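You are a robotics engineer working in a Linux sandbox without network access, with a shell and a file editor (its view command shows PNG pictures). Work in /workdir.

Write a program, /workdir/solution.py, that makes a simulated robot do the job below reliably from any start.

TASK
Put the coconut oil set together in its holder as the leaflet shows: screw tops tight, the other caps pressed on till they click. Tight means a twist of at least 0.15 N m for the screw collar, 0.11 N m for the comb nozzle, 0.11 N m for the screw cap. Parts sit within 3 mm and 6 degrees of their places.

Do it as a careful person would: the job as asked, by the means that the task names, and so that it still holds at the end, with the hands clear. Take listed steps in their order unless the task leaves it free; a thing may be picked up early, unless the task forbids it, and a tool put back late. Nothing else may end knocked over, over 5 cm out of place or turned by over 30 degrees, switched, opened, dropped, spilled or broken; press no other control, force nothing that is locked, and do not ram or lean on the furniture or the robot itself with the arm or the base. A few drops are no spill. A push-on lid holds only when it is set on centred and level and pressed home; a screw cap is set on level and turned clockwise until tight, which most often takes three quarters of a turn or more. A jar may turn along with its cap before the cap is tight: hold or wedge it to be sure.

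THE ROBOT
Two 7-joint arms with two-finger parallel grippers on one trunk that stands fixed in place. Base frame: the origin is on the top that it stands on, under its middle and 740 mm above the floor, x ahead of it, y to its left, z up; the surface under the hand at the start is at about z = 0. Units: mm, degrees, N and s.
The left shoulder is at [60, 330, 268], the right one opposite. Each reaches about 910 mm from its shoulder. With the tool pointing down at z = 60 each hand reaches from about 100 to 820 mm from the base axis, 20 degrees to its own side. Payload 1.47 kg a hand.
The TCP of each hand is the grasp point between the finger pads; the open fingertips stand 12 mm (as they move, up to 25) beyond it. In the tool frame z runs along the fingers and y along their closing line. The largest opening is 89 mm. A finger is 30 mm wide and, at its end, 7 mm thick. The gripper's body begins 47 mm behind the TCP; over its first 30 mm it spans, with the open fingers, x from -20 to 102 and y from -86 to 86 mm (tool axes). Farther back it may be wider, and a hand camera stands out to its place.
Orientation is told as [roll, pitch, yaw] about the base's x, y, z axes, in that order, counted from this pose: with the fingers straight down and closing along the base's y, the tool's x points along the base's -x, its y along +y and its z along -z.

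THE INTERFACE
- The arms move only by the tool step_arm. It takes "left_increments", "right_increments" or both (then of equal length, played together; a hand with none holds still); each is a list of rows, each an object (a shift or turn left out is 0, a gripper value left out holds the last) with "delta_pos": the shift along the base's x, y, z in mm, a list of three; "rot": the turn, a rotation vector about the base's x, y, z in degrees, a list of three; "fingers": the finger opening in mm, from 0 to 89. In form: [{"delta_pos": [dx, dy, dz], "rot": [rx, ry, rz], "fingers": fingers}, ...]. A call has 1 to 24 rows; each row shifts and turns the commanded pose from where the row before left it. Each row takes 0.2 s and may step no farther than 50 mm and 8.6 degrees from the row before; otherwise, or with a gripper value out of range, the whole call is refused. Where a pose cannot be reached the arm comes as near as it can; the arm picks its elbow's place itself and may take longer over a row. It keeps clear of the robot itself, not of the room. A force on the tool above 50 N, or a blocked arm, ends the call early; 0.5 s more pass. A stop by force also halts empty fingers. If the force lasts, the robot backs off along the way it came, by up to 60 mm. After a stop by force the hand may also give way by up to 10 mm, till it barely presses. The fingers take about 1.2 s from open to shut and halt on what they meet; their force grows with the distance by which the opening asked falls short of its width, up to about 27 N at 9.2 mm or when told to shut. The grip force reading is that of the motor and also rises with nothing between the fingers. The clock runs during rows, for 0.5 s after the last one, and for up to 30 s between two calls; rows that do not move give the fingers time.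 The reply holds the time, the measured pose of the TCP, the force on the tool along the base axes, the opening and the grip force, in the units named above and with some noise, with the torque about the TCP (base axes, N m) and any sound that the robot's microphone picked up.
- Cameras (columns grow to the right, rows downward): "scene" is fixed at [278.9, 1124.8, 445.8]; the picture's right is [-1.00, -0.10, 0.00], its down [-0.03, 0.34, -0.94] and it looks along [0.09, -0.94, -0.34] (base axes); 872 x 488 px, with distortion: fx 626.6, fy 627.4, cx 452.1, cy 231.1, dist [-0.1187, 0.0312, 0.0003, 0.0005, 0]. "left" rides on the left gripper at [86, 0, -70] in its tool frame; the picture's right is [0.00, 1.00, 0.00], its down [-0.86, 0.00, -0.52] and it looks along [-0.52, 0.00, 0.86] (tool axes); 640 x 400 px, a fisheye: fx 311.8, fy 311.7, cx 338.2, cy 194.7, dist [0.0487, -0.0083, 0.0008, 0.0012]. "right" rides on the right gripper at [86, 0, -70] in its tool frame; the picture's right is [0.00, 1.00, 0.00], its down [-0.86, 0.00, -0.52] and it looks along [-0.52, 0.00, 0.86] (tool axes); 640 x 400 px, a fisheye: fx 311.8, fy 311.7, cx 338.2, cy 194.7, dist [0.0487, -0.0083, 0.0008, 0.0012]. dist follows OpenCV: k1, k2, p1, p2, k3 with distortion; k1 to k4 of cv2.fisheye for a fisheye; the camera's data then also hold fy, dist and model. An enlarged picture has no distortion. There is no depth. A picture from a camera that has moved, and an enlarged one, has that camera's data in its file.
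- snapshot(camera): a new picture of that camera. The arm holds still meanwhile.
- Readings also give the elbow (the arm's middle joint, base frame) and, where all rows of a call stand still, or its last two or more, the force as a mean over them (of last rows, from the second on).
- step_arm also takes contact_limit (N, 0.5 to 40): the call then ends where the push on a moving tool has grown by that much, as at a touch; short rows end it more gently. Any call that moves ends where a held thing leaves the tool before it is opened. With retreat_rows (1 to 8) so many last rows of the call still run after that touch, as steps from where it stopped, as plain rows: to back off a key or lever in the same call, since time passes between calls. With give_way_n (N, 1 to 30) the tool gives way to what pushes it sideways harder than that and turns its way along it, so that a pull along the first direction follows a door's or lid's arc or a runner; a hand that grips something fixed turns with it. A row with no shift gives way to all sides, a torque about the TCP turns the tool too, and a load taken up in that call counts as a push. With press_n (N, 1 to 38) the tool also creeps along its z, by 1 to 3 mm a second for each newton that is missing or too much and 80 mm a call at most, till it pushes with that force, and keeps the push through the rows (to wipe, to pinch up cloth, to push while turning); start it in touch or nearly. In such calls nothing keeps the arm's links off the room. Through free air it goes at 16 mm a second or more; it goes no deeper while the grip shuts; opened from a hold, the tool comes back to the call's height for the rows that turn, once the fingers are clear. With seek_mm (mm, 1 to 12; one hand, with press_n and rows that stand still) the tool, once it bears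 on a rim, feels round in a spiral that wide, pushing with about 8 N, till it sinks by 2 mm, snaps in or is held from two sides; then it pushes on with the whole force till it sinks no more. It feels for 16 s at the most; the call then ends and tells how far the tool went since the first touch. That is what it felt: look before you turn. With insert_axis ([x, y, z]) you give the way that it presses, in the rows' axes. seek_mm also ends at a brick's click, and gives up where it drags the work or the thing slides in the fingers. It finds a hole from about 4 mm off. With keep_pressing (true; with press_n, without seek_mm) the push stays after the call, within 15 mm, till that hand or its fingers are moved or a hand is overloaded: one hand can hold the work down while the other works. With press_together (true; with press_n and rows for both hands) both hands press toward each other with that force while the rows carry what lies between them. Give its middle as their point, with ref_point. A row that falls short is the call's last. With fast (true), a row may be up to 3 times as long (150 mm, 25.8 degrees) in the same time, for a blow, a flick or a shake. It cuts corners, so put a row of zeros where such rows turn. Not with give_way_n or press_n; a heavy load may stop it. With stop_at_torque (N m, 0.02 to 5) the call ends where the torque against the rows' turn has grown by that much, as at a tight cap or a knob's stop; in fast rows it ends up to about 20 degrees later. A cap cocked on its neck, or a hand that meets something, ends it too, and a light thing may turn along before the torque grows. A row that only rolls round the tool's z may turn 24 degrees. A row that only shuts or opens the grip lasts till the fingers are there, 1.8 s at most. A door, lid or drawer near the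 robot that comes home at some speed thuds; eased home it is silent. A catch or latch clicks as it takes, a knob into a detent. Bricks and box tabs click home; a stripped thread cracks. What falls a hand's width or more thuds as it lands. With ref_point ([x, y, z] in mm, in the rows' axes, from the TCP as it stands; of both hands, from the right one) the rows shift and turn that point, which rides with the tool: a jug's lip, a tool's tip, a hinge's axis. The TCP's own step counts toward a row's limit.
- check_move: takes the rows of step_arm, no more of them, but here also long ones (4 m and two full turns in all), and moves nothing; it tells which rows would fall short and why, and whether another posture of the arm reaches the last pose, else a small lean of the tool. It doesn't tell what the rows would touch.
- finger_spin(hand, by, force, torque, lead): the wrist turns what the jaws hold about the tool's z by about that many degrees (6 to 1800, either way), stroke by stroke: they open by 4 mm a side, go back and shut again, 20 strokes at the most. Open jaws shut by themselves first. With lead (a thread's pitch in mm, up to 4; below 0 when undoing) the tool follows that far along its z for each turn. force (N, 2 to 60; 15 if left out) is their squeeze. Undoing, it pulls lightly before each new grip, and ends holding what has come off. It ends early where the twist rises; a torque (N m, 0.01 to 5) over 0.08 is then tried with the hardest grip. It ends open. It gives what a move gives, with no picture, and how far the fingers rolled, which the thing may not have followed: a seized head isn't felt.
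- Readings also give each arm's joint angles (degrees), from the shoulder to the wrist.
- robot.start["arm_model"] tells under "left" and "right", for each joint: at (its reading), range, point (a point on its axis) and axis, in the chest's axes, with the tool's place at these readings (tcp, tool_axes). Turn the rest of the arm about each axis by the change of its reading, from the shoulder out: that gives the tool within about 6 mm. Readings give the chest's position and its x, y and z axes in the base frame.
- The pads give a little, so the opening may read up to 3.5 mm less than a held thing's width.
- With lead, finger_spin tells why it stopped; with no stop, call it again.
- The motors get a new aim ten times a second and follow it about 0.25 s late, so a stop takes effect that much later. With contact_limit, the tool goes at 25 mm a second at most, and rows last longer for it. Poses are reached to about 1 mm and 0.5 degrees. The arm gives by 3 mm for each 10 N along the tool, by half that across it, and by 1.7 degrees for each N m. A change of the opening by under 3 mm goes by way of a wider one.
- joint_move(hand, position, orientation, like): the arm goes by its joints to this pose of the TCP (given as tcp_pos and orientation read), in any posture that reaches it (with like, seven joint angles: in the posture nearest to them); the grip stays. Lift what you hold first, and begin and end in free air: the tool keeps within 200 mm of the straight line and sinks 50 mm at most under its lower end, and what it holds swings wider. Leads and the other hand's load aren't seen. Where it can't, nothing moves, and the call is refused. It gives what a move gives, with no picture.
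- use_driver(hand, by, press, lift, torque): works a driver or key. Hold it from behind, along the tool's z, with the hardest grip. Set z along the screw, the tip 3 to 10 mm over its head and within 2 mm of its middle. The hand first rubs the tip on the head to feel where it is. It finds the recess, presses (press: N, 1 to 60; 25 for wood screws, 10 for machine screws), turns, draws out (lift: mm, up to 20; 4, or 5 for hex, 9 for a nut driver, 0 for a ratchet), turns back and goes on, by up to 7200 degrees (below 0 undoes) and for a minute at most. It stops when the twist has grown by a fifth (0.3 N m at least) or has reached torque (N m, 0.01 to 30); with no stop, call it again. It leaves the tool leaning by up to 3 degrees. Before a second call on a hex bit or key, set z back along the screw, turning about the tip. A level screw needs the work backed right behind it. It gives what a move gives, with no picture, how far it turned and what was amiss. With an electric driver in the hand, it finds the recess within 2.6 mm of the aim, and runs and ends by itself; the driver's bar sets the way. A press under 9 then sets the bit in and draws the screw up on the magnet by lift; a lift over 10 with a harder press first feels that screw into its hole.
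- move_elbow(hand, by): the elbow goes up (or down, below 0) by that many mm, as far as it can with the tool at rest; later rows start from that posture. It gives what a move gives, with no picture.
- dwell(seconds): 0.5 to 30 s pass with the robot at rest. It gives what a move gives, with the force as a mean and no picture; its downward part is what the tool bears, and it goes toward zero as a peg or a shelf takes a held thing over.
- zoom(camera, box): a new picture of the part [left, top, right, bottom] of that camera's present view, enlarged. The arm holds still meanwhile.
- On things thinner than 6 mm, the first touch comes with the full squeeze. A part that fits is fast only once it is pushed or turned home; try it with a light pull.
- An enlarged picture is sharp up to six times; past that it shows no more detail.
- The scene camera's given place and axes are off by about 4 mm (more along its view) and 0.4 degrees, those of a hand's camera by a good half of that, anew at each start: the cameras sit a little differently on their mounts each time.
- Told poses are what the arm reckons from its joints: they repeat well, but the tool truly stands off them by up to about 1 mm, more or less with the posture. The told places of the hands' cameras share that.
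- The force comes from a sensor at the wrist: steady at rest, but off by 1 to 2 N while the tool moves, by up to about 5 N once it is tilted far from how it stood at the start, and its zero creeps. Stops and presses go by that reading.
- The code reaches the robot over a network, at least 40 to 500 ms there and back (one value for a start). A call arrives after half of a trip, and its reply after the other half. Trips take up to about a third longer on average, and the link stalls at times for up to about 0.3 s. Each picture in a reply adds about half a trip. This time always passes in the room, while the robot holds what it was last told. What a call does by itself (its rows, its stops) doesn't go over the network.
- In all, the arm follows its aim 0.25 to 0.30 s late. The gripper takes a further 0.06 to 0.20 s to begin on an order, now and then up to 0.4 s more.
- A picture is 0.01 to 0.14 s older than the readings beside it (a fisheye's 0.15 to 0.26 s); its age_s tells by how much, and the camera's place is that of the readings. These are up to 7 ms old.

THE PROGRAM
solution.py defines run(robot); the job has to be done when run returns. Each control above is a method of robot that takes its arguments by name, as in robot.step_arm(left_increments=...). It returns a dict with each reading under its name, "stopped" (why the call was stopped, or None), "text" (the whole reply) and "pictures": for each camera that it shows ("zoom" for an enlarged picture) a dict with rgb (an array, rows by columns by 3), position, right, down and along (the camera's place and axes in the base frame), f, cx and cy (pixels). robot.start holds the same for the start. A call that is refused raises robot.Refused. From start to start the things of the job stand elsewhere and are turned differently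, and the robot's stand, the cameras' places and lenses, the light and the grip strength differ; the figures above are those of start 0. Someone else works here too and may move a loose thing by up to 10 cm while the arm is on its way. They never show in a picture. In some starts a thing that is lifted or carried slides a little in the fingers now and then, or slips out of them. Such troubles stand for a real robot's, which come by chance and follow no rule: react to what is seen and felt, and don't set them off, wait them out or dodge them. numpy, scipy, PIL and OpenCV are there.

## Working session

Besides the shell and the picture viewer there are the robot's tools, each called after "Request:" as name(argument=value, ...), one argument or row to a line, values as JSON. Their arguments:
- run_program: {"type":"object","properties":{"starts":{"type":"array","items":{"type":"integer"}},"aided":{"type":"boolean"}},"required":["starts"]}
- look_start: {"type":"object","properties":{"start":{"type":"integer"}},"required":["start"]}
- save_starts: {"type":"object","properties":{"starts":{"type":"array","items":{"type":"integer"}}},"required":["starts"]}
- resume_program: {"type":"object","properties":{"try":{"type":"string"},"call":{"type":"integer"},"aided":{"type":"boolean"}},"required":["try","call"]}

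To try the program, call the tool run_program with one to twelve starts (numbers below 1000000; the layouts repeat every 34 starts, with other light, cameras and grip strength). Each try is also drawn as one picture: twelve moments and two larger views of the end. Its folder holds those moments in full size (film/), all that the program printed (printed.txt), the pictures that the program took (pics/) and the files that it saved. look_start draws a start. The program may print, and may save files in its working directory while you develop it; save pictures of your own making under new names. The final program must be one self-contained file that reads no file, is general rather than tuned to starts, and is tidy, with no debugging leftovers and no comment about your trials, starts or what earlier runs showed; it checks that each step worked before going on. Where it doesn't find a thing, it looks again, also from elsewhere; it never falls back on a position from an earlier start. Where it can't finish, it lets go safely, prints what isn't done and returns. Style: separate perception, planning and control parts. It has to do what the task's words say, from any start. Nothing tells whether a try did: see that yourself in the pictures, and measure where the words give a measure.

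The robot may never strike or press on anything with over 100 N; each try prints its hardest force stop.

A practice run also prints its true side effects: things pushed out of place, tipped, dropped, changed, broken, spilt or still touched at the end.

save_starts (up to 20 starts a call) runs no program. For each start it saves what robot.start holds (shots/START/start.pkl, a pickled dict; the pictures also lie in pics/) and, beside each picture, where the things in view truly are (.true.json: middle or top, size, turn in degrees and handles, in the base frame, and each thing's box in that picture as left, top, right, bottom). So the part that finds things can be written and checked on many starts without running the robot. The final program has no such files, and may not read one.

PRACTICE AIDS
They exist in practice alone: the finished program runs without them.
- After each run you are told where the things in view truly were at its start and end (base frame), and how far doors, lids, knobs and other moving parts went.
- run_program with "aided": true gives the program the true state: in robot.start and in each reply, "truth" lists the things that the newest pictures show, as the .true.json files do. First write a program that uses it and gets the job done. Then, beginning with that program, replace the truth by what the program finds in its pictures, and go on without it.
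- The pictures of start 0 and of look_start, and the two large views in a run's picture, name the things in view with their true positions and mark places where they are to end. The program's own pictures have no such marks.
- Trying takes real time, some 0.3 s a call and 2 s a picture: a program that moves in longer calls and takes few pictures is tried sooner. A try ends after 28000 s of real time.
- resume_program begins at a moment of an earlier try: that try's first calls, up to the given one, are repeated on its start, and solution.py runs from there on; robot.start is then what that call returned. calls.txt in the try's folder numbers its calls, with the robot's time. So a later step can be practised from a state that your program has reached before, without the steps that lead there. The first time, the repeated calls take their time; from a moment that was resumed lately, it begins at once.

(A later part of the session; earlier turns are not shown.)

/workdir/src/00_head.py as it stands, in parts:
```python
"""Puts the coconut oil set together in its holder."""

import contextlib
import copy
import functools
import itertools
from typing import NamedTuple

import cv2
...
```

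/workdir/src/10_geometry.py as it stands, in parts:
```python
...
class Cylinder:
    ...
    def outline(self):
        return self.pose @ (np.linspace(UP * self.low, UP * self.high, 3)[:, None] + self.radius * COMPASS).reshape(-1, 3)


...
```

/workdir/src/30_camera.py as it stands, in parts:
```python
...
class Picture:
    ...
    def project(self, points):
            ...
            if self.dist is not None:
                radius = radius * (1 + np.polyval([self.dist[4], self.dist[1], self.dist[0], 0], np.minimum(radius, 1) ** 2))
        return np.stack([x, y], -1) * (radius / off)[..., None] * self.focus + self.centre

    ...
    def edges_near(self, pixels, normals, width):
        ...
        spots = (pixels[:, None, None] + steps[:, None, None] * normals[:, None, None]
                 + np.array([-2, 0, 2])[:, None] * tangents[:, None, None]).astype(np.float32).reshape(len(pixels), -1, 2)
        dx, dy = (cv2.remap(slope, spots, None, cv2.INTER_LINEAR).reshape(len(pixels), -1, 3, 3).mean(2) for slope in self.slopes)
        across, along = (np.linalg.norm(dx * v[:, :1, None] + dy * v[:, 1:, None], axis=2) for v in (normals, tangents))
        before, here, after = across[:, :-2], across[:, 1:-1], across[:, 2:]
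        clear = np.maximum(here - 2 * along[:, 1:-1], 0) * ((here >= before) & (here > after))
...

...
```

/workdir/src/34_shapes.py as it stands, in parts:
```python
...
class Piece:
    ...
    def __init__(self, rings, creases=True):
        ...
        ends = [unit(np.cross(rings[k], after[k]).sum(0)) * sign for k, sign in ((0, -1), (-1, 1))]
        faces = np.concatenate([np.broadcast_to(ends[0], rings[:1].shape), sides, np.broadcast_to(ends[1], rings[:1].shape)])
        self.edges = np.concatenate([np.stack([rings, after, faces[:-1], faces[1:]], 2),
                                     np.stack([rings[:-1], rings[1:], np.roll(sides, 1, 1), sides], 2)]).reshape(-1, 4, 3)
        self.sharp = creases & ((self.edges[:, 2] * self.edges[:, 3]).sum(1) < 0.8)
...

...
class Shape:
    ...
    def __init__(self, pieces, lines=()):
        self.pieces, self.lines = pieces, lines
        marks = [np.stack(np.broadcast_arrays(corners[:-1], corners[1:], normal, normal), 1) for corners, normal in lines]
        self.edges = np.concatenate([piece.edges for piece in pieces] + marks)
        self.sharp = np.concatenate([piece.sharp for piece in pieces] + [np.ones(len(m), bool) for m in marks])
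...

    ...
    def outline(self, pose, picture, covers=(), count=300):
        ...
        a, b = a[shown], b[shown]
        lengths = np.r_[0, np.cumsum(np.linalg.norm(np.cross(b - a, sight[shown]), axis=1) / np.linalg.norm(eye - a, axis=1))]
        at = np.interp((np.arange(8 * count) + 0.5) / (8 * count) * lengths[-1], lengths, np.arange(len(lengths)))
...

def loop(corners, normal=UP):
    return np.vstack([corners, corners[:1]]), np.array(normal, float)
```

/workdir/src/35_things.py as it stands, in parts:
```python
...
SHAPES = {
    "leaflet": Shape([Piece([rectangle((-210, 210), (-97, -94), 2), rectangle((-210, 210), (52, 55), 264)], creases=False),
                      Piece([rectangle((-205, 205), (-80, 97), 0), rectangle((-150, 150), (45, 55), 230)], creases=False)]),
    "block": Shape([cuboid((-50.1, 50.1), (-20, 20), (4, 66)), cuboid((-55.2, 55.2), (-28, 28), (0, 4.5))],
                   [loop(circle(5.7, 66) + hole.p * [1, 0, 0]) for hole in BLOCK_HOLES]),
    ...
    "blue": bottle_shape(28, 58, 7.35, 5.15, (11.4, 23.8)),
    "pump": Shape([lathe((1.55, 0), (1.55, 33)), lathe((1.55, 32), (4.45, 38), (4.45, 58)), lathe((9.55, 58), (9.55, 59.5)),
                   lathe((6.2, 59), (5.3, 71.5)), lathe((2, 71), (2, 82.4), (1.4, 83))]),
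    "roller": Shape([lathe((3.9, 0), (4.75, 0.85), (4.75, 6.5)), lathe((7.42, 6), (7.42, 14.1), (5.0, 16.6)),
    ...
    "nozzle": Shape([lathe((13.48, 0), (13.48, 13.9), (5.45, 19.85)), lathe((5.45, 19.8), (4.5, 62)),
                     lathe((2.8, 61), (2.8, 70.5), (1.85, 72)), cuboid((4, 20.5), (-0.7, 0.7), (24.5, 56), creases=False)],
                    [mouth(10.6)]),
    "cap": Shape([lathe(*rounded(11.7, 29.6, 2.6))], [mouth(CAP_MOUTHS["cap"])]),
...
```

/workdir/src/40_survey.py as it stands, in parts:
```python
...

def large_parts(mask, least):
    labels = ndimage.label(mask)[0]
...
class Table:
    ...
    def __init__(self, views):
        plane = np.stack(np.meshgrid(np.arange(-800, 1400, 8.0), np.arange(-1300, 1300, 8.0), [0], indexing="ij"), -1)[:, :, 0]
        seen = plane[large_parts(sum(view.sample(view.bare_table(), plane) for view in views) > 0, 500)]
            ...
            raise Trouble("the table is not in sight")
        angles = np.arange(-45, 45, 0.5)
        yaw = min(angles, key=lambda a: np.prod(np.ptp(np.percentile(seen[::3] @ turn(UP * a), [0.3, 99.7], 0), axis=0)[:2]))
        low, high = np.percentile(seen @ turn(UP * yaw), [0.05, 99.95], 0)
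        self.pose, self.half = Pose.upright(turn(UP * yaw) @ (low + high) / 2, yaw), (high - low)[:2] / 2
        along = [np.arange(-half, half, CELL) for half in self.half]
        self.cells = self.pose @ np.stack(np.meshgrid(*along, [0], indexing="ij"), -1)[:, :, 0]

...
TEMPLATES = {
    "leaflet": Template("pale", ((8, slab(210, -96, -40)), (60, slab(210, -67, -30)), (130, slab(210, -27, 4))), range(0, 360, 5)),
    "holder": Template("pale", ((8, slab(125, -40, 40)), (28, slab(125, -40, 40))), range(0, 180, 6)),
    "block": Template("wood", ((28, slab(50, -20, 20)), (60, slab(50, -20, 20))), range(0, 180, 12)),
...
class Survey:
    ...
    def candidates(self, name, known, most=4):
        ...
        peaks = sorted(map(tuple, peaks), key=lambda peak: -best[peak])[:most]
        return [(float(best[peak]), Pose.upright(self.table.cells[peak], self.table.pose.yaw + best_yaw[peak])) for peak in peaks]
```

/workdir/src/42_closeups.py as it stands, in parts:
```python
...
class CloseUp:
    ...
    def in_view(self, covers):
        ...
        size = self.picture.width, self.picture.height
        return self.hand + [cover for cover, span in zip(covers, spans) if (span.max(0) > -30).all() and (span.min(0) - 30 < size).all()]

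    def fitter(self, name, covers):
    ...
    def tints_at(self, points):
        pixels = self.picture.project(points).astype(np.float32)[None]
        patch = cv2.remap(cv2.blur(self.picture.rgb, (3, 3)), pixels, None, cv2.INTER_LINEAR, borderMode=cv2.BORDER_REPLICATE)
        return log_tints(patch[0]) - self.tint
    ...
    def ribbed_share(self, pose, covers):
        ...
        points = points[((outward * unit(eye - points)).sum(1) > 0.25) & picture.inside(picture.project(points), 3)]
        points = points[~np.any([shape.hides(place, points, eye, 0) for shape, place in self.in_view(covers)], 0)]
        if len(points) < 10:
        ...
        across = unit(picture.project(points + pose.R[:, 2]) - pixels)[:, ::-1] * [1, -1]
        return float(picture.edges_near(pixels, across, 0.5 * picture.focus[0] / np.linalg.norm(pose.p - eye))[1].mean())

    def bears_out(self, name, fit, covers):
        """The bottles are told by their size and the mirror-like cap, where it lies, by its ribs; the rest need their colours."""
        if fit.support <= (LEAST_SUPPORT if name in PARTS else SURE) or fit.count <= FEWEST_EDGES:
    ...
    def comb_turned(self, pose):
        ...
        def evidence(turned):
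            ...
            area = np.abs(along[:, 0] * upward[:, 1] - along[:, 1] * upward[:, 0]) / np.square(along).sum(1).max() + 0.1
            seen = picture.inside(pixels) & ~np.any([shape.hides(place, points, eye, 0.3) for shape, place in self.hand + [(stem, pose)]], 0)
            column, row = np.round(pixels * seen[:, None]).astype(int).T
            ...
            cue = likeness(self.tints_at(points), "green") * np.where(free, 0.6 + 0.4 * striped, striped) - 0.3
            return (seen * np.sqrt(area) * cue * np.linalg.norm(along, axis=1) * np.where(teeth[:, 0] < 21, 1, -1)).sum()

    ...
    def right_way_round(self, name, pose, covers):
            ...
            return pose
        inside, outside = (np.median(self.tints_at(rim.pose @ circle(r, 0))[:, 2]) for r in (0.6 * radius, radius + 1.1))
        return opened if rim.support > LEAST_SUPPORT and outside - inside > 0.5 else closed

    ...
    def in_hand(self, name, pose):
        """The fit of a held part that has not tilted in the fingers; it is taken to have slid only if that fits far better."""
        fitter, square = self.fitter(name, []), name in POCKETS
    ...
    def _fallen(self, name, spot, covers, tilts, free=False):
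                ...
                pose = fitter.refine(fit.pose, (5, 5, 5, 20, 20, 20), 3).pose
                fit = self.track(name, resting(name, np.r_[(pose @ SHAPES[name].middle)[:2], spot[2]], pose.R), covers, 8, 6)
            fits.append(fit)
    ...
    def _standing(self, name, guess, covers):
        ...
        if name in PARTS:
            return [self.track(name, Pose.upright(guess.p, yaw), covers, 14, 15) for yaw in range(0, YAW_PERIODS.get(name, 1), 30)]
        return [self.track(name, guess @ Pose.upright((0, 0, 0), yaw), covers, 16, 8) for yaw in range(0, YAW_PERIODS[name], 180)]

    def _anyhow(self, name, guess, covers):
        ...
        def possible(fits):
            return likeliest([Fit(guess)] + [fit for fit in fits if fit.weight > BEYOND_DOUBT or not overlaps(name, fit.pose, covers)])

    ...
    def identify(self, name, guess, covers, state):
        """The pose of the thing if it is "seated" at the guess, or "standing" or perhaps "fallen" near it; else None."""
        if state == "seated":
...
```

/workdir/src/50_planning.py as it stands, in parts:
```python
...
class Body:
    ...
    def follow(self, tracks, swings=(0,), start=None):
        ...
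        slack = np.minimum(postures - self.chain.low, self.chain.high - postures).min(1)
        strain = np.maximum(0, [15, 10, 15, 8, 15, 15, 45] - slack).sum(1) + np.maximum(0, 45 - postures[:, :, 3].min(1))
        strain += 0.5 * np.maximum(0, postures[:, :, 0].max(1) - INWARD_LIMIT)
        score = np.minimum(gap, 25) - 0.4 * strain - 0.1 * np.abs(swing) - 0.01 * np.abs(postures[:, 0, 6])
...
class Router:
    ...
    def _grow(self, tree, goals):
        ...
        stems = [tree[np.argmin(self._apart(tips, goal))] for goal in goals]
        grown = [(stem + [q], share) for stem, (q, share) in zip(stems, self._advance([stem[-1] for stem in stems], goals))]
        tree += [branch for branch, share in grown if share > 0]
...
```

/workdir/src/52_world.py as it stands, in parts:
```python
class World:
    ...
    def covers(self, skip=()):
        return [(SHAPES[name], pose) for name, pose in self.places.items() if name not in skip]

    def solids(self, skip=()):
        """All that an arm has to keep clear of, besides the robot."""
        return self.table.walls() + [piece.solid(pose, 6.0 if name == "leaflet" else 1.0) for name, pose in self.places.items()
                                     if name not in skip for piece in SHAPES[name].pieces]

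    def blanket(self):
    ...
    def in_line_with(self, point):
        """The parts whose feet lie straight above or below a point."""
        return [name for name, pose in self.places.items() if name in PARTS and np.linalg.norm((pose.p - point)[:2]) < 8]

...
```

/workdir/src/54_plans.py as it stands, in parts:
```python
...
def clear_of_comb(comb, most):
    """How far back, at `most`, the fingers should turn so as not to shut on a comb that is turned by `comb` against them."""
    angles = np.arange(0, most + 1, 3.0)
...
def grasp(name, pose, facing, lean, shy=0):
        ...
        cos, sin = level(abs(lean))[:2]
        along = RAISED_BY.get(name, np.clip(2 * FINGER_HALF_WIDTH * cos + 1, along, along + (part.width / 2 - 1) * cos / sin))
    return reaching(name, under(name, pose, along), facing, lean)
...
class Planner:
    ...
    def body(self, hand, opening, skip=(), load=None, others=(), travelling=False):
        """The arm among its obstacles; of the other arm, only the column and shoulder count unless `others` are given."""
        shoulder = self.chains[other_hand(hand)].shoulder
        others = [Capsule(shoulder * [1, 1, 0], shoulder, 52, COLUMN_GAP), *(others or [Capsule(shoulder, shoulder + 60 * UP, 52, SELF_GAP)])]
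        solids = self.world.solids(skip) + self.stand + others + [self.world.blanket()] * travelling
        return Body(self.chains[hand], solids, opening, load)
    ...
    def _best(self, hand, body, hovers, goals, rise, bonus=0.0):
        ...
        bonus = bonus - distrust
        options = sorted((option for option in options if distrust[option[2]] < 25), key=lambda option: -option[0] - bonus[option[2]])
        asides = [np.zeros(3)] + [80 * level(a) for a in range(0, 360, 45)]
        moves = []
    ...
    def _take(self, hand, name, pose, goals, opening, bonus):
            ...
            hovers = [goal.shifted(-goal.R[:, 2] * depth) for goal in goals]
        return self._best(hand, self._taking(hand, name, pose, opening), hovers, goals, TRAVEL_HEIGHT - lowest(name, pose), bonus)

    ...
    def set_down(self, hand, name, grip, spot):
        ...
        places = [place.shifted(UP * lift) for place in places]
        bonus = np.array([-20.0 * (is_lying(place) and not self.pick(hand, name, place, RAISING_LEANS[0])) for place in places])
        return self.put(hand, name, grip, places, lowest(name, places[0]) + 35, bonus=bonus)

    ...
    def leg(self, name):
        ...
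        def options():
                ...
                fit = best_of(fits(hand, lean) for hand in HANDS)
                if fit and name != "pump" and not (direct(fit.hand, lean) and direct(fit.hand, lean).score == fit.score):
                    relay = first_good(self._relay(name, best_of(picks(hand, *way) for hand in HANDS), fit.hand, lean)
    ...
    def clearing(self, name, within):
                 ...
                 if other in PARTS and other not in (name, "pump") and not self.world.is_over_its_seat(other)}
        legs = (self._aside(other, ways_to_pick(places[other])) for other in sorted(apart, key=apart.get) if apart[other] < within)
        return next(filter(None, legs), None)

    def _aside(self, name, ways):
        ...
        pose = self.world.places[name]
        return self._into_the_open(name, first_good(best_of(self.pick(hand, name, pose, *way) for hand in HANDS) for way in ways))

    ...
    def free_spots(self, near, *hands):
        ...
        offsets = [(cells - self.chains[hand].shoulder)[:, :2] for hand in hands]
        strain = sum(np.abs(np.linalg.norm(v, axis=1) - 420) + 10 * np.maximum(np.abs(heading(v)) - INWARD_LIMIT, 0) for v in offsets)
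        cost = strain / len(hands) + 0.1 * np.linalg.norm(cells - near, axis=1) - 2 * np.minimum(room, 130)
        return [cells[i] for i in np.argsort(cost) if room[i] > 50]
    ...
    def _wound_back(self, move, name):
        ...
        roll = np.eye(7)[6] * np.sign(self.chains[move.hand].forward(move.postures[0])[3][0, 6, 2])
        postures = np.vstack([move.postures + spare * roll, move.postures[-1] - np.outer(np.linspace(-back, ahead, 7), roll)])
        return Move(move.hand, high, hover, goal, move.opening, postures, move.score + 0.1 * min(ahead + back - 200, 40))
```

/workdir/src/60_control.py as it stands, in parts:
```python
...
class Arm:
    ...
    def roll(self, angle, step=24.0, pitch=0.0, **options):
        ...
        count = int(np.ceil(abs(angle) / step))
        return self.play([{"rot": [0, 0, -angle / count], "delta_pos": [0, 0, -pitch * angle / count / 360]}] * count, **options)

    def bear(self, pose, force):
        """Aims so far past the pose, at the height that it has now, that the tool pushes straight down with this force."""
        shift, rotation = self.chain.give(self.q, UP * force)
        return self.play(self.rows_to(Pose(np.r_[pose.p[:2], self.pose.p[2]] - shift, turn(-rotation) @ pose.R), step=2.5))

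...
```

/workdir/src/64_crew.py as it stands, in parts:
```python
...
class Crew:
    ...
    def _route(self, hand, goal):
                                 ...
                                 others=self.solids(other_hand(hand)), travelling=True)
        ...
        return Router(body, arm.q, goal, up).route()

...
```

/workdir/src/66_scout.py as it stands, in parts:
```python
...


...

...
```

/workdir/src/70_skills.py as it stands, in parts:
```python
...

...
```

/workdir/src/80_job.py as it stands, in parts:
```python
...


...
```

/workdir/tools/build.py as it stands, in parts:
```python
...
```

```bash
cd /workdir && cp -r src /tmp/src_before_wrap && cat > /tmp/wrap.py <<'E'
import sys,glob
sys.path.insert(0,'/workdir/tools'); from ed import *
def S(n,a,b): sub(glob.glob(f'/workdir/src/{n}_*.py')[0],a,b)
S(10,'''        return self.pose @ (np.linspace(UP * self.low, UP * self.high, 3)[:, None] + self.radius * COMPASS).reshape(-1, 3)''',
'''        rings = np.linspace(UP * self.low, UP * self.high, 3)[:, None] + self.radius * COMPASS
        return self.pose @ rings.reshape(-1, 3)''')
S(30,'''                radius = radius * (1 + np.polyval([self.dist[4], self.dist[1], self.dist[0], 0], np.minimum(radius, 1) ** 2))''',
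'''                radius = radius * (1 + np.polyval([*self.dist[[4, 1, 0]], 0], np.minimum(radius, 1) ** 2))''')
S(30,'''                 + np.array([-2, 0, 2])[:, None] * tangents[:, None, None]).astype(np.float32).reshape(len(pixels), -1, 2)
        dx, dy = (cv2.remap(slope, spots, None, cv2.INTER_LINEAR).reshape(len(pixels), -1, 3, 3).mean(2) for slope in self.slopes)''',
'''                 + np.array([-2, 0, 2])[:, None] * tangents[:, None, None])
        spots = spots.astype(np.float32).reshape(len(pixels), -1, 2)
        dx, dy = (cv2.remap(slope, spots, None, cv2.INTER_LINEAR).reshape(len(pixels), -1, 3, 3).mean(2)
                  for slope in self.slopes)''')
S(34,'''        faces = np.concatenate([np.broadcast_to(ends[0], rings[:1].shape), sides, np.broadcast_to(ends[1], rings[:1].shape)])
        self.edges = np.concatenate([np.stack([rings, after, faces[:-1], faces[1:]], 2),
                                     np.stack([rings[:-1], rings[1:], np.roll(sides, 1, 1), sides], 2)]).reshape(-1, 4, 3)''',
'''        bottom, top = (np.broadcast_to(end, rings[:1].shape) for end in ends)
        faces = np.concatenate([bottom, sides, top])
        round_edges = np.stack([rings, after, faces[:-1], faces[1:]], 2)
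        rising_edges = np.stack([rings[:-1], rings[1:], np.roll(sides, 1, 1), sides], 2)
        self.edges = np.concatenate([round_edges, rising_edges]).reshape(-1, 4, 3)''')
S(34,'''normal, normal), 1) for corners, normal in lines]''','''normal, normal), 1)
                 for corners, normal in lines]''')
S(34,'''        lengths = np.r_[0, np.cumsum(np.linalg.norm(np.cross(b - a, sight[shown]), axis=1) / np.linalg.norm(eye - a, axis=1))]''',
'''        spans = np.linalg.norm(np.cross(b - a, sight[shown]), axis=1) / np.linalg.norm(eye - a, axis=1)
        lengths = np.r_[0, np.cumsum(spans)]''')
S(35,'''    "leaflet": Shape([Piece([rectangle((-210, 210), (-97, -94), 2), rectangle((-210, 210), (52, 55), 264)], creases=False),
                      Piece([rectangle((-205, 205), (-80, 97), 0), rectangle((-150, 150), (45, 55), 230)], creases=False)]),''',
'''    "leaflet": Shape([
        Piece([rectangle((-210, 210), (-97, -94), 2), rectangle((-210, 210), (52, 55), 264)], creases=False),
        Piece([rectangle((-205, 205), (-80, 97), 0), rectangle((-150, 150), (45, 55), 230)], creases=False)]),''')
S(35,'''lathe((4.45, 38), (4.45, 58))''','''x''') if 0 else None
S(35,''', lathe((9.55, 58), (9.55, 59.5)),
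                   lathe((6.2, 59), (5.3, 71.5)), lathe((2, 71), (2, 82.4), (1.4, 83))]),''',''',
                   lathe((9.55, 58), (9.55, 59.5)), lathe((6.2, 59), (5.3, 71.5)),
                   lathe((2, 71), (2, 82.4), (1.4, 83))]),''')
S(35,'''(1.85, 72)), cuboid((4, 20.5), (-0.7, 0.7), (24.5, 56), creases=False)],
                    [mouth(10.6)]),''','''(1.85, 72)),
                     cuboid((4, 20.5), (-0.7, 0.7), (24.5, 56), creases=False)], [mouth(10.6)]),''')
S(40,'''        plane = np.stack(np.meshgrid(np.arange(-800, 1400, 8.0), np.arange(-1300, 1300, 8.0), [0], indexing="ij"), -1)[:, :, 0]''',
'''        plane = level_grid(np.arange(-800, 1400, 8.0), np.arange(-1300, 1300, 8.0))''')
S(40,'''        angles = np.arange(-45, 45, 0.5)
        yaw = min(angles, key=lambda a: np.prod(np.ptp(np.percentile(seen[::3] @ turn(UP * a), [0.3, 99.7], 0), axis=0)[:2]))
''','''
        def area(angle):
            return np.prod(np.ptp(np.percentile(seen[::3] @ turn(UP * angle), [0.3, 99.7], 0), axis=0)[:2])

        yaw = min(np.arange(-45, 45, 0.5), key=area)
''')
S(40,'''        along = [np.arange(-half, half, CELL) for half in self.half]
        self.cells = self.pose @ np.stack(np.meshgrid(*along, [0], indexing="ij"), -1)[:, :, 0]''','''        self.cells = self.pose @ level_grid(*[np.arange(-half, half, CELL) for half in self.half])''')
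S(40,'''def large_parts(''','''def level_grid(xs, ys):
    return np.stack(np.meshgrid(xs, ys, [0], indexing="ij"), -1)[:, :, 0]


def large_parts(''')
S(40,'''(130, slab(210, -27, 4))), range(0, 360, 5)),''','''(130, slab(210, -27, 4))),
                        range(0, 360, 5)),''')
S(40,'''self.table.pose.yaw + best_yaw[peak])) for peak in peaks]''','''self.table.pose.yaw + best_yaw[peak]))
                for peak in peaks]''')
S(42,'''zip(covers, spans) if (span.max(0)''','''zip(covers, spans)
                            if (span.max(0)''')
S(42,'''        patch = cv2.remap(cv2.blur(self.picture.rgb, (3, 3)), pixels,''','''        smooth = cv2.blur(self.picture.rgb, (3, 3))
        patch = cv2.remap(smooth, pixels,''')
S(42,'''        return float(picture.edges_near(pixels, across, 0.5 * picture.focus[0] / np.linalg.norm(pose.p - eye))[1].mean())''',
'''        scale = picture.focus[0] / np.linalg.norm(pose.p - eye)
        return float(picture.edges_near(pixels, across, 0.5 * scale)[1].mean())''')
S(42,'''"""The bottles are told by their size and the mirror-like cap, where it lies, by its ribs; the rest need their colours."""''',
'''"""Bottles are told by their size and the mirror-like cap, if it lies, by its ribs; the rest by their colours."""''')
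S(42,'''            seen = picture.inside(pixels) & ~np.any([shape.hides(place, points, eye, 0.3) for shape, place in self.hand + [(stem, pose)]], 0)''',
'''            seen = picture.inside(pixels) & ~hidden_by(self.hand + [(stem, pose)], points, eye, 0.3)''')
S(42,'''        points = points[~np.any([shape.hides(place, points, eye, 0) for shape, place in self.in_view(covers)], 0)]''','''        points = points[~hidden_by(self.in_view(covers), points, eye)]''')
S(66,'''            behind_things = np.any([shape.hides(pose, probes, eye, 0) for shape, pose in known], 0)
''','')
S(66,'''behind_things.mean() > 0.45''','''hidden_by(known, probes, eye).mean() > 0.45''')
S(34,'''def loop(corners''','''def hidden_by(covers, points, eye, grown=0.0):
    """Which points any of the covers, each a (shape, pose), hides from the eye."""
    return np.any([shape.hides(pose, points, eye, grown) for shape, pose in covers], 0)


def loop(corners''')
S(42,'''            return (seen * np.sqrt(area) * cue * np.linalg.norm(along, axis=1) * np.where(teeth[:, 0] < 21, 1, -1)).sum()''',
'''            within = np.where(teeth[:, 0] < 21, 1, -1)
            return (seen * np.sqrt(area) * cue * np.linalg.norm(along, axis=1) * within).sum()''')
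S(42,'''[:, 2]) for r in (0.6 * radius, radius + 1.1))''','''[:, 2])
                           for r in (0.6 * radius, radius + 1.1))''')
S(42,'''"""The fit of a held part that has not tilted in the fingers; it is taken to have slid only if that fits far better."""''',
'''"""The fit of a held part that has not tilted; it is taken to have slid only if that fits far better."""''')
S(42,'''                fit = self.track(name, resting(name, np.r_[(pose @ SHAPES[name].middle)[:2], spot[2]], pose.R), covers, 8, 6)''',
'''                ground = np.r_[(pose @ SHAPES[name].middle)[:2], spot[2]]
                fit = self.track(name, resting(name, ground, pose.R), covers, 8, 6)''')
S(42,'''covers, 14, 15) for yaw in range(0, YAW_PERIODS.get(name, 1), 30)]''','''covers, 14, 15)
                    for yaw in range(0, YAW_PERIODS.get(name, 1), 30)]''')
S(42,'''covers, 16, 8) for yaw in range(0, YAW_PERIODS[name], 180)]''','''covers, 16, 8)
                for yaw in range(0, YAW_PERIODS[name], 180)]''')
S(42,'''            return likeliest([Fit(guess)] + [fit for fit in fits if fit.weight > BEYOND_DOUBT or not overlaps(name, fit.pose, covers)])''',
'''            fits = [fit for fit in fits if fit.weight > BEYOND_DOUBT or not overlaps(name, fit.pose, covers)]
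            return likeliest([Fit(guess)] + fits)''')
S(42,'''"""The pose of the thing if it is "seated" at the guess, or "standing" or perhaps "fallen" near it; else None."""''','''"""The pose of the thing if it is "seated" at the guess, or "standing" or "fallen" near it; else None."""''')
S(50,'''slack).sum(1) + np.maximum(0, 45 - postures[:, :, 3].min(1))''','''slack).sum(1)
        strain += np.maximum(0, 45 - postures[:, :, 3].min(1))''')
S(50,'''        grown = [(stem + [q], share) for stem, (q, share) in zip(stems, self._advance([stem[-1] for stem in stems], goals))]''',
'''        reached = self._advance([stem[-1] for stem in stems], goals)
        grown = [(stem + [q], share) for stem, (q, share) in zip(stems, reached)]''')
S(52,'''        return self.table.walls() + [piece.solid(pose, 6.0 if name == "leaflet" else 1.0) for name, pose in self.places.items()
                                     if name not in skip for piece in SHAPES[name].pieces]''',
'''        return self.table.walls() + [piece.solid(pose, 6.0 if name == "leaflet" else 1.0)
                                     for name, pose in self.places.items() if name not in skip
                                     for piece in SHAPES[name].pieces]''')
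S(52,'''self.places.items() if name in PARTS and np.linalg.norm((pose.p''','''self.places.items()
                if name in PARTS and np.linalg.norm((pose.p''')
S(54,'''"""How far back, at `most`, the fingers should turn so as not to shut on a comb that is turned by `comb` against them."""''',
'''"""How far back, at `most`, the fingers should turn so as not to shut on a comb that is `comb` degrees askew."""''')
S(54,'''        along = RAISED_BY.get(name, np.clip(2 * FINGER_HALF_WIDTH * cos + 1, along, along + (part.width / 2 - 1) * cos / sin))''',
'''        farthest = along + (part.width / 2 - 1) * cos / sin
        along = RAISED_BY.get(name, np.clip(2 * FINGER_HALF_WIDTH * cos + 1, along, farthest))''')
S(54,'''"""The arm among its obstacles; of the other arm, only the column and shoulder count unless `others` are given."""''',
'''"""The arm among its obstacles; without `others`, only the other arm's column and shoulder count."""''')
S(54,'''        others = [Capsule(shoulder * [1, 1, 0], shoulder, 52, COLUMN_GAP), *(others or [Capsule(shoulder, shoulder + 60 * UP, 52, SELF_GAP)])]''',
'''        others = [Capsule(shoulder * [1, 1, 0], shoulder, 52, COLUMN_GAP),
                  *(others or [Capsule(shoulder, shoulder + 60 * UP, 52, SELF_GAP)])]''')
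S(54,'''distrust[option[2]] < 25), key=lambda''','''distrust[option[2]] < 25),
                         key=lambda''')
S(54,'''        return self._best(hand, self._taking(hand, name, pose, opening), hovers, goals, TRAVEL_HEIGHT''','''        body = self._taking(hand, name, pose, opening)
        return self._best(hand, body, hovers, goals, TRAVEL_HEIGHT''')
S(54,'''RAISING_LEANS[0])) for place in places])''','''RAISING_LEANS[0]))
                          for place in places])''')
S(54,'''                if fit and name != "pump" and not (direct(fit.hand, lean) and direct(fit.hand, lean).score == fit.score):''',
'''                plain = fit and direct(fit.hand, lean)
                if fit and name != "pump" and not (plain and plain.score == fit.score):''')
S(54,'''ways_to_pick(places[other])) for other in sorted(''','''ways_to_pick(places[other]))
                for other in sorted(''')
S(54,'''        return self._into_the_open(name, first_good(best_of(self.pick(hand, name, pose, *way) for hand in HANDS) for way in ways))''',
'''        picks = (best_of(self.pick(hand, name, pose, *way) for hand in HANDS) for way in ways)
        return self._into_the_open(name, first_good(picks))''')
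S(54,'''INWARD_LIMIT, 0) for v in offsets)''','''INWARD_LIMIT, 0)
                     for v in offsets)''')
S(54,'''        postures = np.vstack([move.postures + spare * roll, move.postures[-1] - np.outer(np.linspace(-back, ahead, 7), roll)])
        return Move(move.hand, high, hover, goal, move.opening, postures, move.score + 0.1 * min(ahead + back - 200, 40))''',
'''        strokes = move.postures[-1] - np.outer(np.linspace(-back, ahead, 7), roll)
        postures, score = np.vstack([move.postures + spare * roll, strokes]), 0.1 * min(ahead + back - 200, 40)
        return Move(move.hand, high, hover, goal, move.opening, postures, move.score + score)''')
S(60,'''        return self.play([{"rot": [0, 0, -angle / count], "delta_pos": [0, 0, -pitch * angle / count / 360]}] * count, **options)''',
'''        row = {"rot": [0, 0, -angle / count], "delta_pos": [0, 0, -pitch * angle / count / 360]}
        return self.play([row] * count, **options)''')
S(60,'''"""Aims so far past the pose, at the height that it has now, that the tool pushes straight down with this force."""''',
'''"""Aims so far past the pose, at its present height, that the tool pushes straight down with this force."""''')
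S(60,'''        return self.play(self.rows_to(Pose(np.r_[pose.p[:2], self.pose.p[2]] - shift, turn(-rotation) @ pose.R), step=2.5))''',
'''        aim = Pose(np.r_[pose.p[:2], self.pose.p[2]] - shift, turn(-rotation) @ pose.R)
        return self.play(self.rows_to(aim, step=2.5))''')
S(64,'''        up = load.grip.R[:, 2] if load and is_upright(arm.pose @ load.grip) and is_upright(arm.chain.pose(goal) @ load.grip) else None
        return Router(body, arm.q, goal, up).route()''','''        stays_upright = load and all(is_upright(tool @ load.grip) for tool in (arm.pose, arm.chain.pose(goal)))
        return Router(body, arm.q, goal, load.grip.R[:, 2] if stays_upright else None).route()''')
S(66,'''(-22, 22)], "block"''','''(-22, 22)],
           "block"''')
S(66,'''"""Where a thing may be. The pump stands in the block; a fallen part may also be on its seat or on top of a thing."""''',
'''"""Where a thing may be. The pump stands in the block; a fallen part may be on its seat or on a thing too."""''')
S(66,'''"standing") for score, pose in candidates if''','''"standing")
                        for score, pose in candidates if''')
S(66,'''"fallen") for thing in PERCHES if''','''"fallen")
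                        for thing in PERCHES if''')
S(66,'''            view = self._close_up(guess.p, guess @ SHAPES[name].corners, SHAPES[name].height / 2 * (state == "fallen"), refuted)''',
'''            margin = SHAPES[name].height / 2 if state == "fallen" else 0
            view = self._close_up(guess.p, guess @ SHAPES[name].corners, margin, refuted)''')
S(66,'''            behind_robot = ndimage.binary_dilation(table.shadow(eye, self.crew.outlines(hand), spot[2] + 8), iterations=3)''',
'''            shadow = table.shadow(eye, self.crew.outlines(hand), spot[2] + 8)
            behind_robot = ndimage.binary_dilation(shadow, iterations=3)''')
S(66,'''axis=2) for arm in self.crew.arms.values()], 0)''','''axis=2)
                        for arm in self.crew.arms.values()], 0)''')
S(66,'''            round_it = np.linalg.norm((cells - spot)[..., :2], axis=2) < (90 if is_raised(spot) else 1.1 * COARSE * CELL)''',
'''            radius = 90 if is_raised(spot) else 1.1 * COARSE * CELL
            round_it = np.linalg.norm((cells - spot)[..., :2], axis=2) < radius''')
S(70,'''        return bool(arm.play(rows + arm.rows_to(goal.shifted(-UP * 3), step=2, start=slow), contact_limit=limit)["stopped"])''',
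'''        rows += arm.rows_to(goal.shifted(-UP * 3), step=2, start=slow)
        return bool(arm.play(rows, contact_limit=limit)["stopped"])''')
S(80,'''"nozzle", "hood", "collar", "tip", "button", "roller", "cap")''','''"nozzle", "hood", "collar", "tip", "button", "roller",
          "cap")''')
E
python3 /tmp/wrap.py; python3 tools/unused.py; awk 'length>120{print FILENAME":"FNR": "$0}' src/*.py
```

```text
default only box_round most
default only candidates most
default only _least enough
default only _detours count
default only search rounds
lines 2671 >120: 60 >130 12 max 142
src/10_geometry.py:121:         return self.pose @ (np.linspace(UP * self.low, UP * self.high, 3)[:, None] + self.radius * COMPASS).reshape(-1, 3)
src/30_camera.py:43:                 radius = radius * (1 + np.polyval([self.dist[4], self.dist[1], self.dist[0], 0], np.minimum(radius, 1) ** 2))
src/30_camera.py:71:                  + np.array([-2, 0, 2])[:, None] * tangents[:, None, None]).astype(np.float32).reshape(len(pixels), -1, 2)
src/30_camera.py:72:         dx, dy = (cv2.remap(slope, spots, None, cv2.INTER_LINEAR).reshape(len(pixels), -1, 3, 3).mean(2) for slope in self.slopes)
src/34_shapes.py:41:         faces = np.concatenate([np.broadcast_to(ends[0], rings[:1].shape), sides, np.broadcast_to(ends[1], rings[:1].shape)])
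src/34_shapes.py:43:                                      np.stack([rings[:-1], rings[1:], np.roll(sides, 1, 1), sides], 2)]).reshape(-1, 4, 3)
src/34_shapes.py:75:         marks = [np.stack(np.broadcast_arrays(corners[:-1], corners[1:], normal, normal), 1) for corners, normal in lines]
src/34_shapes.py:105:         lengths = np.r_[0, np.cumsum(np.linalg.norm(np.cross(b - a, sight[shown]), axis=1) / np.linalg.norm(eye - a, axis=1))]
src/35_things.py:63:     "leaflet": Shape([Piece([rectangle((-210, 210), (-97, -94), 2), rectangle((-210, 210), (52, 55), 264)], creases=False),
src/35_things.py:64:                       Piece([rectangle((-205, 205), (-80, 97), 0), rectangle((-150, 150), (45, 55), 230)], creases=False)]),
src/35_things.py:72:     "pump": Shape([lathe((1.55, 0), (1.55, 33)), lathe((1.55, 32), (4.45, 38), (4.45, 58)), lathe((9.55, 58), (9.55, 59.5)),
src/35_things.py:79:                      lathe((2.8, 61), (2.8, 70.5), (1.85, 72)), cuboid((4, 20.5), (-0.7, 0.7), (24.5, 56), creases=False)],
src/40_survey.py:20:         plane = np.stack(np.meshgrid(np.arange(-800, 1400, 8.0), np.arange(-1300, 1300, 8.0), [0], indexing="ij"), -1)[:, :, 0]
src/40_survey.py:25:         yaw = min(angles, key=lambda a: np.prod(np.ptp(np.percentile(seen[::3] @ turn(UP * a), [0.3, 99.7], 0), axis=0)[:2]))
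src/40_survey.py:111:     "leaflet": Template("pale", ((8, slab(210, -96, -40)), (60, slab(210, -67, -30)), (130, slab(210, -27, 4))), range(0, 360, 5)),
src/40_survey.py:172:         return [(float(best[peak]), Pose.upright(self.table.cells[peak], self.table.pose.yaw + best_yaw[peak])) for peak in peaks]
src/42_closeups.py:80:         return self.hand + [cover for cover, span in zip(covers, spans) if (span.max(0) > -30).all() and (span.min(0) - 30 < size).all()]
src/42_closeups.py:87:         patch = cv2.remap(cv2.blur(self.picture.rgb, (3, 3)), pixels, None, cv2.INTER_LINEAR, borderMode=cv2.BORDER_REPLICATE)
src/42_closeups.py:109:         return float(picture.edges_near(pixels, across, 0.5 * picture.focus[0] / np.linalg.norm(pose.p - eye))[1].mean())
src/42_closeups.py:112:         """The bottles are told by their size and the mirror-like cap, where it lies, by its ribs; the rest need their colours."""
src/42_closeups.py:131:             seen = picture.inside(pixels) & ~np.any([shape.hides(place, points, eye, 0.3) for shape, place in self.hand + [(stem, pose)]], 0)
src/42_closeups.py:136:             return (seen * np.sqrt(area) * cue * np.linalg.norm(along, axis=1) * np.where(teeth[:, 0] < 21, 1, -1)).sum()
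src/42_closeups.py:151:         inside, outside = (np.median(self.tints_at(rim.pose @ circle(r, 0))[:, 2]) for r in (0.6 * radius, radius + 1.1))
src/42_closeups.py:165:         """The fit of a held part that has not tilted in the fingers; it is taken to have slid only if that fits far better."""
src/42_closeups.py:189:                 fit = self.track(name, resting(name, np.r_[(pose @ SHAPES[name].middle)[:2], spot[2]], pose.R), covers, 8, 6)
src/42_closeups.py:196:             return [self.track(name, Pose.upright(guess.p, yaw), covers, 14, 15) for yaw in range(0, YAW_PERIODS.get(name, 1), 30)]
src/42_closeups.py:197:         return [self.track(name, guess @ Pose.upright((0, 0, 0), yaw), covers, 16, 8) for yaw in range(0, YAW_PERIODS[name], 180)]
src/42_closeups.py:202:             return likeliest([Fit(guess)] + [fit for fit in fits if fit.weight > BEYOND_DOUBT or not overlaps(name, fit.pose, covers)])
src/42_closeups.py:212:         """The pose of the thing if it is "seated" at the guess, or "standing" or perhaps "fallen" near it; else None."""
src/50_planning.py:97:         strain = np.maximum(0, [15, 10, 15, 8, 15, 15, 45] - slack).sum(1) + np.maximum(0, 45 - postures[:, :, 3].min(1))
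src/50_planning.py:152:         grown = [(stem + [q], share) for stem, (q, share) in zip(stems, self._advance([stem[-1] for stem in stems], goals))]
src/52_world.py:15:         return self.table.walls() + [piece.solid(pose, 6.0 if name == "leaflet" else 1.0) for name, pose in self.places.items()
src/52_world.py:35:         return [name for name, pose in self.places.items() if name in PARTS and np.linalg.norm((pose.p - point)[:2]) < 8]
src/54_plans.py:66:     """How far back, at `most`, the fingers should turn so as not to shut on a comb that is turned by `comb` against them."""
src/54_plans.py:98:         along = RAISED_BY.get(name, np.clip(2 * FINGER_HALF_WIDTH * cos + 1, along, along + (part.width / 2 - 1) * cos / sin))
src/54_plans.py:173:         """The arm among its obstacles; of the other arm, only the column and shoulder count unless `others` are given."""
src/54_plans.py:175:         others = [Capsule(shoulder * [1, 1, 0], shoulder, 52, COLUMN_GAP), *(others or [Capsule(shoulder, shoulder + 60 * UP, 52, SELF_GAP)])]
src/54_plans.py:214:         options = sorted((option for option in options if distrust[option[2]] < 25), key=lambda option: -option[0] - bonus[option[2]])
src/54_plans.py:242:         return self._best(hand, self._taking(hand, name, pose, opening), hovers, goals, TRAVEL_HEIGHT - lowest(name, pose), bonus)
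src/54_plans.py:283:         bonus = np.array([-20.0 * (is_lying(place) and not self.pick(hand, name, place, RAISING_LEANS[0])) for place in places])
src/54_plans.py:305:                 if fit and name != "pump" and not (direct(fit.hand, lean) and direct(fit.hand, lean).score == fit.score):
src/54_plans.py:338:         legs = (self._aside(other, ways_to_pick(places[other])) for other in sorted(apart, key=apart.get) if apart[other] < within)
src/54_plans.py:344:         return self._into_the_open(name, first_good(best_of(self.pick(hand, name, pose, *way) for hand in HANDS) for way in ways))
src/54_plans.py:371:         strain = sum(np.abs(np.linalg.norm(v, axis=1) - 420) + 10 * np.maximum(np.abs(heading(v)) - INWARD_LIMIT, 0) for v in offsets)
src/54_plans.py:393:         postures = np.vstack([move.postures + spare * roll, move.postures[-1] - np.outer(np.linspace(-back, ahead, 7), roll)])
src/54_plans.py:394:         return Move(move.hand, high, hover, goal, move.opening, postures, move.score + 0.1 * min(ahead + back - 200, 40))
src/60_control.py:82:         return self.play([{"rot": [0, 0, -angle / count], "delta_pos": [0, 0, -pitch * angle / count / 360]}] * count, **options)
src/60_control.py:85:         """Aims so far past the pose, at the height that it has now, that the tool pushes straight down with this force."""
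src/60_control.py:87:         return self.play(self.rows_to(Pose(np.r_[pose.p[:2], self.pose.p[2]] - shift, turn(-rotation) @ pose.R), step=2.5))
src/64_crew.py:81:         up = load.grip.R[:, 2] if load and is_upright(arm.pose @ load.grip) and is_upright(arm.chain.pose(goal) @ load.grip) else None
src/66_scout.py:5: PERCHES = {"holder": [(x, y, 32) for x in range(-105, 106, 42) for y in (-22, 22)], "block": [(x, 0, 66) for x in (-34, 0, 34)]}
src/66_scout.py:57:         """Where a thing may be. The pump stands in the block; a fallen part may also be on its seat or on top of a thing."""
src/66_scout.py:62:             guesses += [Guess(score, pose, "fallen" if fallen else "standing") for score, pose in candidates if score > LEAST_SCORE]
src/66_scout.py:68:             guesses += [Guess(0.1, places[thing] @ Pose(spot), "fallen") for thing in PERCHES if thing in places for spot in PERCHES[thing]]
src/66_scout.py:77:             view = self._close_up(guess.p, guess @ SHAPES[name].corners, SHAPES[name].height / 2 * (state == "fallen"), refuted)
src/66_scout.py:93:             behind_robot = ndimage.binary_dilation(table.shadow(eye, self.crew.outlines(hand), spot[2] + 8), iterations=3)
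src/66_scout.py:112:         reach = np.min([np.linalg.norm((cells - arm.chain.shoulder)[..., :2], axis=2) for arm in self.crew.arms.values()], 0)
src/66_scout.py:117:             round_it = np.linalg.norm((cells - spot)[..., :2], axis=2) < (90 if is_raised(spot) else 1.1 * COARSE * CELL)
src/70_skills.py:154:         return bool(arm.play(rows + arm.rows_to(goal.shifted(-UP * 3), step=2, start=slow), contact_limit=limit)["stopped"])
src/80_job.py:8: THINGS = ("holder", "block", "pump", "brown", "white", "blue", "nozzle", "hood", "collar", "tip", "button", "roller", "cap")Traceback (most recent call last):
  File "/tmp/wrap.py", line 4, in <module>
    S(10,'''        return self.pose @ (np.linspace(UP * self.low, UP * self.high, 3)[:, None] + self.radius * COMPASS).reshape(-1, 3)''',
    ~^^^^^^^^^^^^^^^^^^^^^^^^^^^^^^^^^^^^^^^^^^^^^^^^^^^^^^^^^^^^^^^^^^^^^^^^^^^^^^^^^^^^^^^^^^^^^^^^^^^^^^^^^^^^^^^^^^^^^^^^^^^^^^^^^^^^^
    '''        rings = np.linspace(UP * self.low, UP * self.high, 3)[:, None] + self.radius * COMPASS
    ^^^^^^^^^^^^^^^^^^^^^^^^^^^^^^^^^^^^^^^^^^^^^^^^^^^^^^^^^^^^^^^^^^^^^^^^^^^^^^^^^^^^^^^^^^^^^^^^^
            return self.pose @ rings.reshape(-1, 3)''')
            ^^^^^^^^^^^^^^^^^^^^^^^^^^^^^^^^^^^^^^^^^^^
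  File "/tmp/wrap.py", line 3, in S
    def S(n,a,b): sub(glob.glob(f'/workdir/src/{n}_*.py')[0],a,b)
                  ~~~^^^^^^^^^^^^^^^^^^^^^^^^^^^^^^^^^^^^^^^^^^^^
  File "/workdir/tools/ed.py", line 2, in sub
    p='/workdir/'+p; s=open(p).read(); assert a in s,(p,a); open(p,'w').write(s.replace(a,b) if n==0 else s.replace(a,b,n))
                       ~~~~^^^
FileNotFoundError: [Errno 2] No such file or directory: '/workdir//workdir/src/10_geometry.py'
```

```bash
cd /workdir && sed -i "s#glob.glob(f'/workdir/src/{n}_\*.py')#glob.glob(f'src/{n}_*.py')#" /tmp/wrap.py && python3 /tmp/wrap.py 2>&1 | tail -3 | cut -c1-300; python3 tools/unused.py | tail -1; awk 'length>120{print FILENAME":"FNR": "$0}' src/*.py | head -5
```

```text
lines 2726 >120: 1 >130 0 max 121
src/42_closeups.py:115:         """Bottles are told by their size and the mirror-like cap, if it lies, by its ribs; the rest by their colours."""
```

```bash
cd /workdir && python3 - <<'E'
import sys
sys.path.insert(0,'/workdir/tools'); from ed import *
sub('src/42_closeups.py','''"""Bottles are told by their size and the mirror-like cap, if it lies, by its ribs; the rest by their colours."""''','''"""Bottles are told by their size, the mirror-like cap by its ribs if it lies, and the rest by colour."""''')
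sub('src/00_head.py','''"""Puts the coconut oil set together in its holder."""''','''"""Puts the coconut oil set together in its holder.

Perception picks out things by colour in wide views and measures them by fitting their shapes to the edges in close-ups.
Planning keeps a model of the table and chooses hands, grasps and ways that stay clear of everything on it.
Control carries the plans out, and checks each step by sight, force, twist and sound before the next one.

Units are mm, degrees, N and N m; poses are in the base frame unless it is said otherwise.
"""''')
sub('src/80_job.py','''    except (Trouble, DeadEnd) as trouble:
        print(f"Giving up: {trouble}")''','''    except Exception as trouble:  # Whatever went wrong, the hands still have to let go and move away.
        print(f"Giving up: {trouble}")''')
E
sed -i 's/^    last=.*//' /dev/null; timeout 570 tools/both.sh tools/fake.py | tr '\n' ';'
```

```text
0 moves 30 6s;1 moves 48 10s;2 moves 33 9s;3 moves 37 10s;5 moves 40 11s;6 moves 45 10s;7 moves 47 11s;8 moves 31 8s;9 moves 33 8s;10 roller-pick-l:7/1s moves 44 9s;11 moves 43 8s;12 moves 30 7s;13 moves 52 11s;14 moves 25 4s;15 cap-put-l:10/5s moves 83 26s;16 moves 46 11s;17 moves 48 11s;18 moves 34 9s;19 moves 40 10s;20 moves 33 7s;21 moves 36 10s;22 moves 65 16s;23 moves 44 10s;24 moves 30 7s;25 moves 63 17s;26 moves 39 7s;27 button-pick-l:7/2s hood-pick-l:7/2s moves 77 22s;28 blue-put-l:3/6s moves 34 14s;29 moves 39 8s;30 moves 50 10s;31 moves 27 8s;32 moves 41 7s;33 moves 53 13s;sed: couldn't edit /dev/null: not a regular file
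```

```bash
cd /workdir && python3 tools/build.py && grep -c "_D\.\|truth" solution.py; cp solution.py /tmp/solution_v1.py
```

```text
2733 lines
0
```

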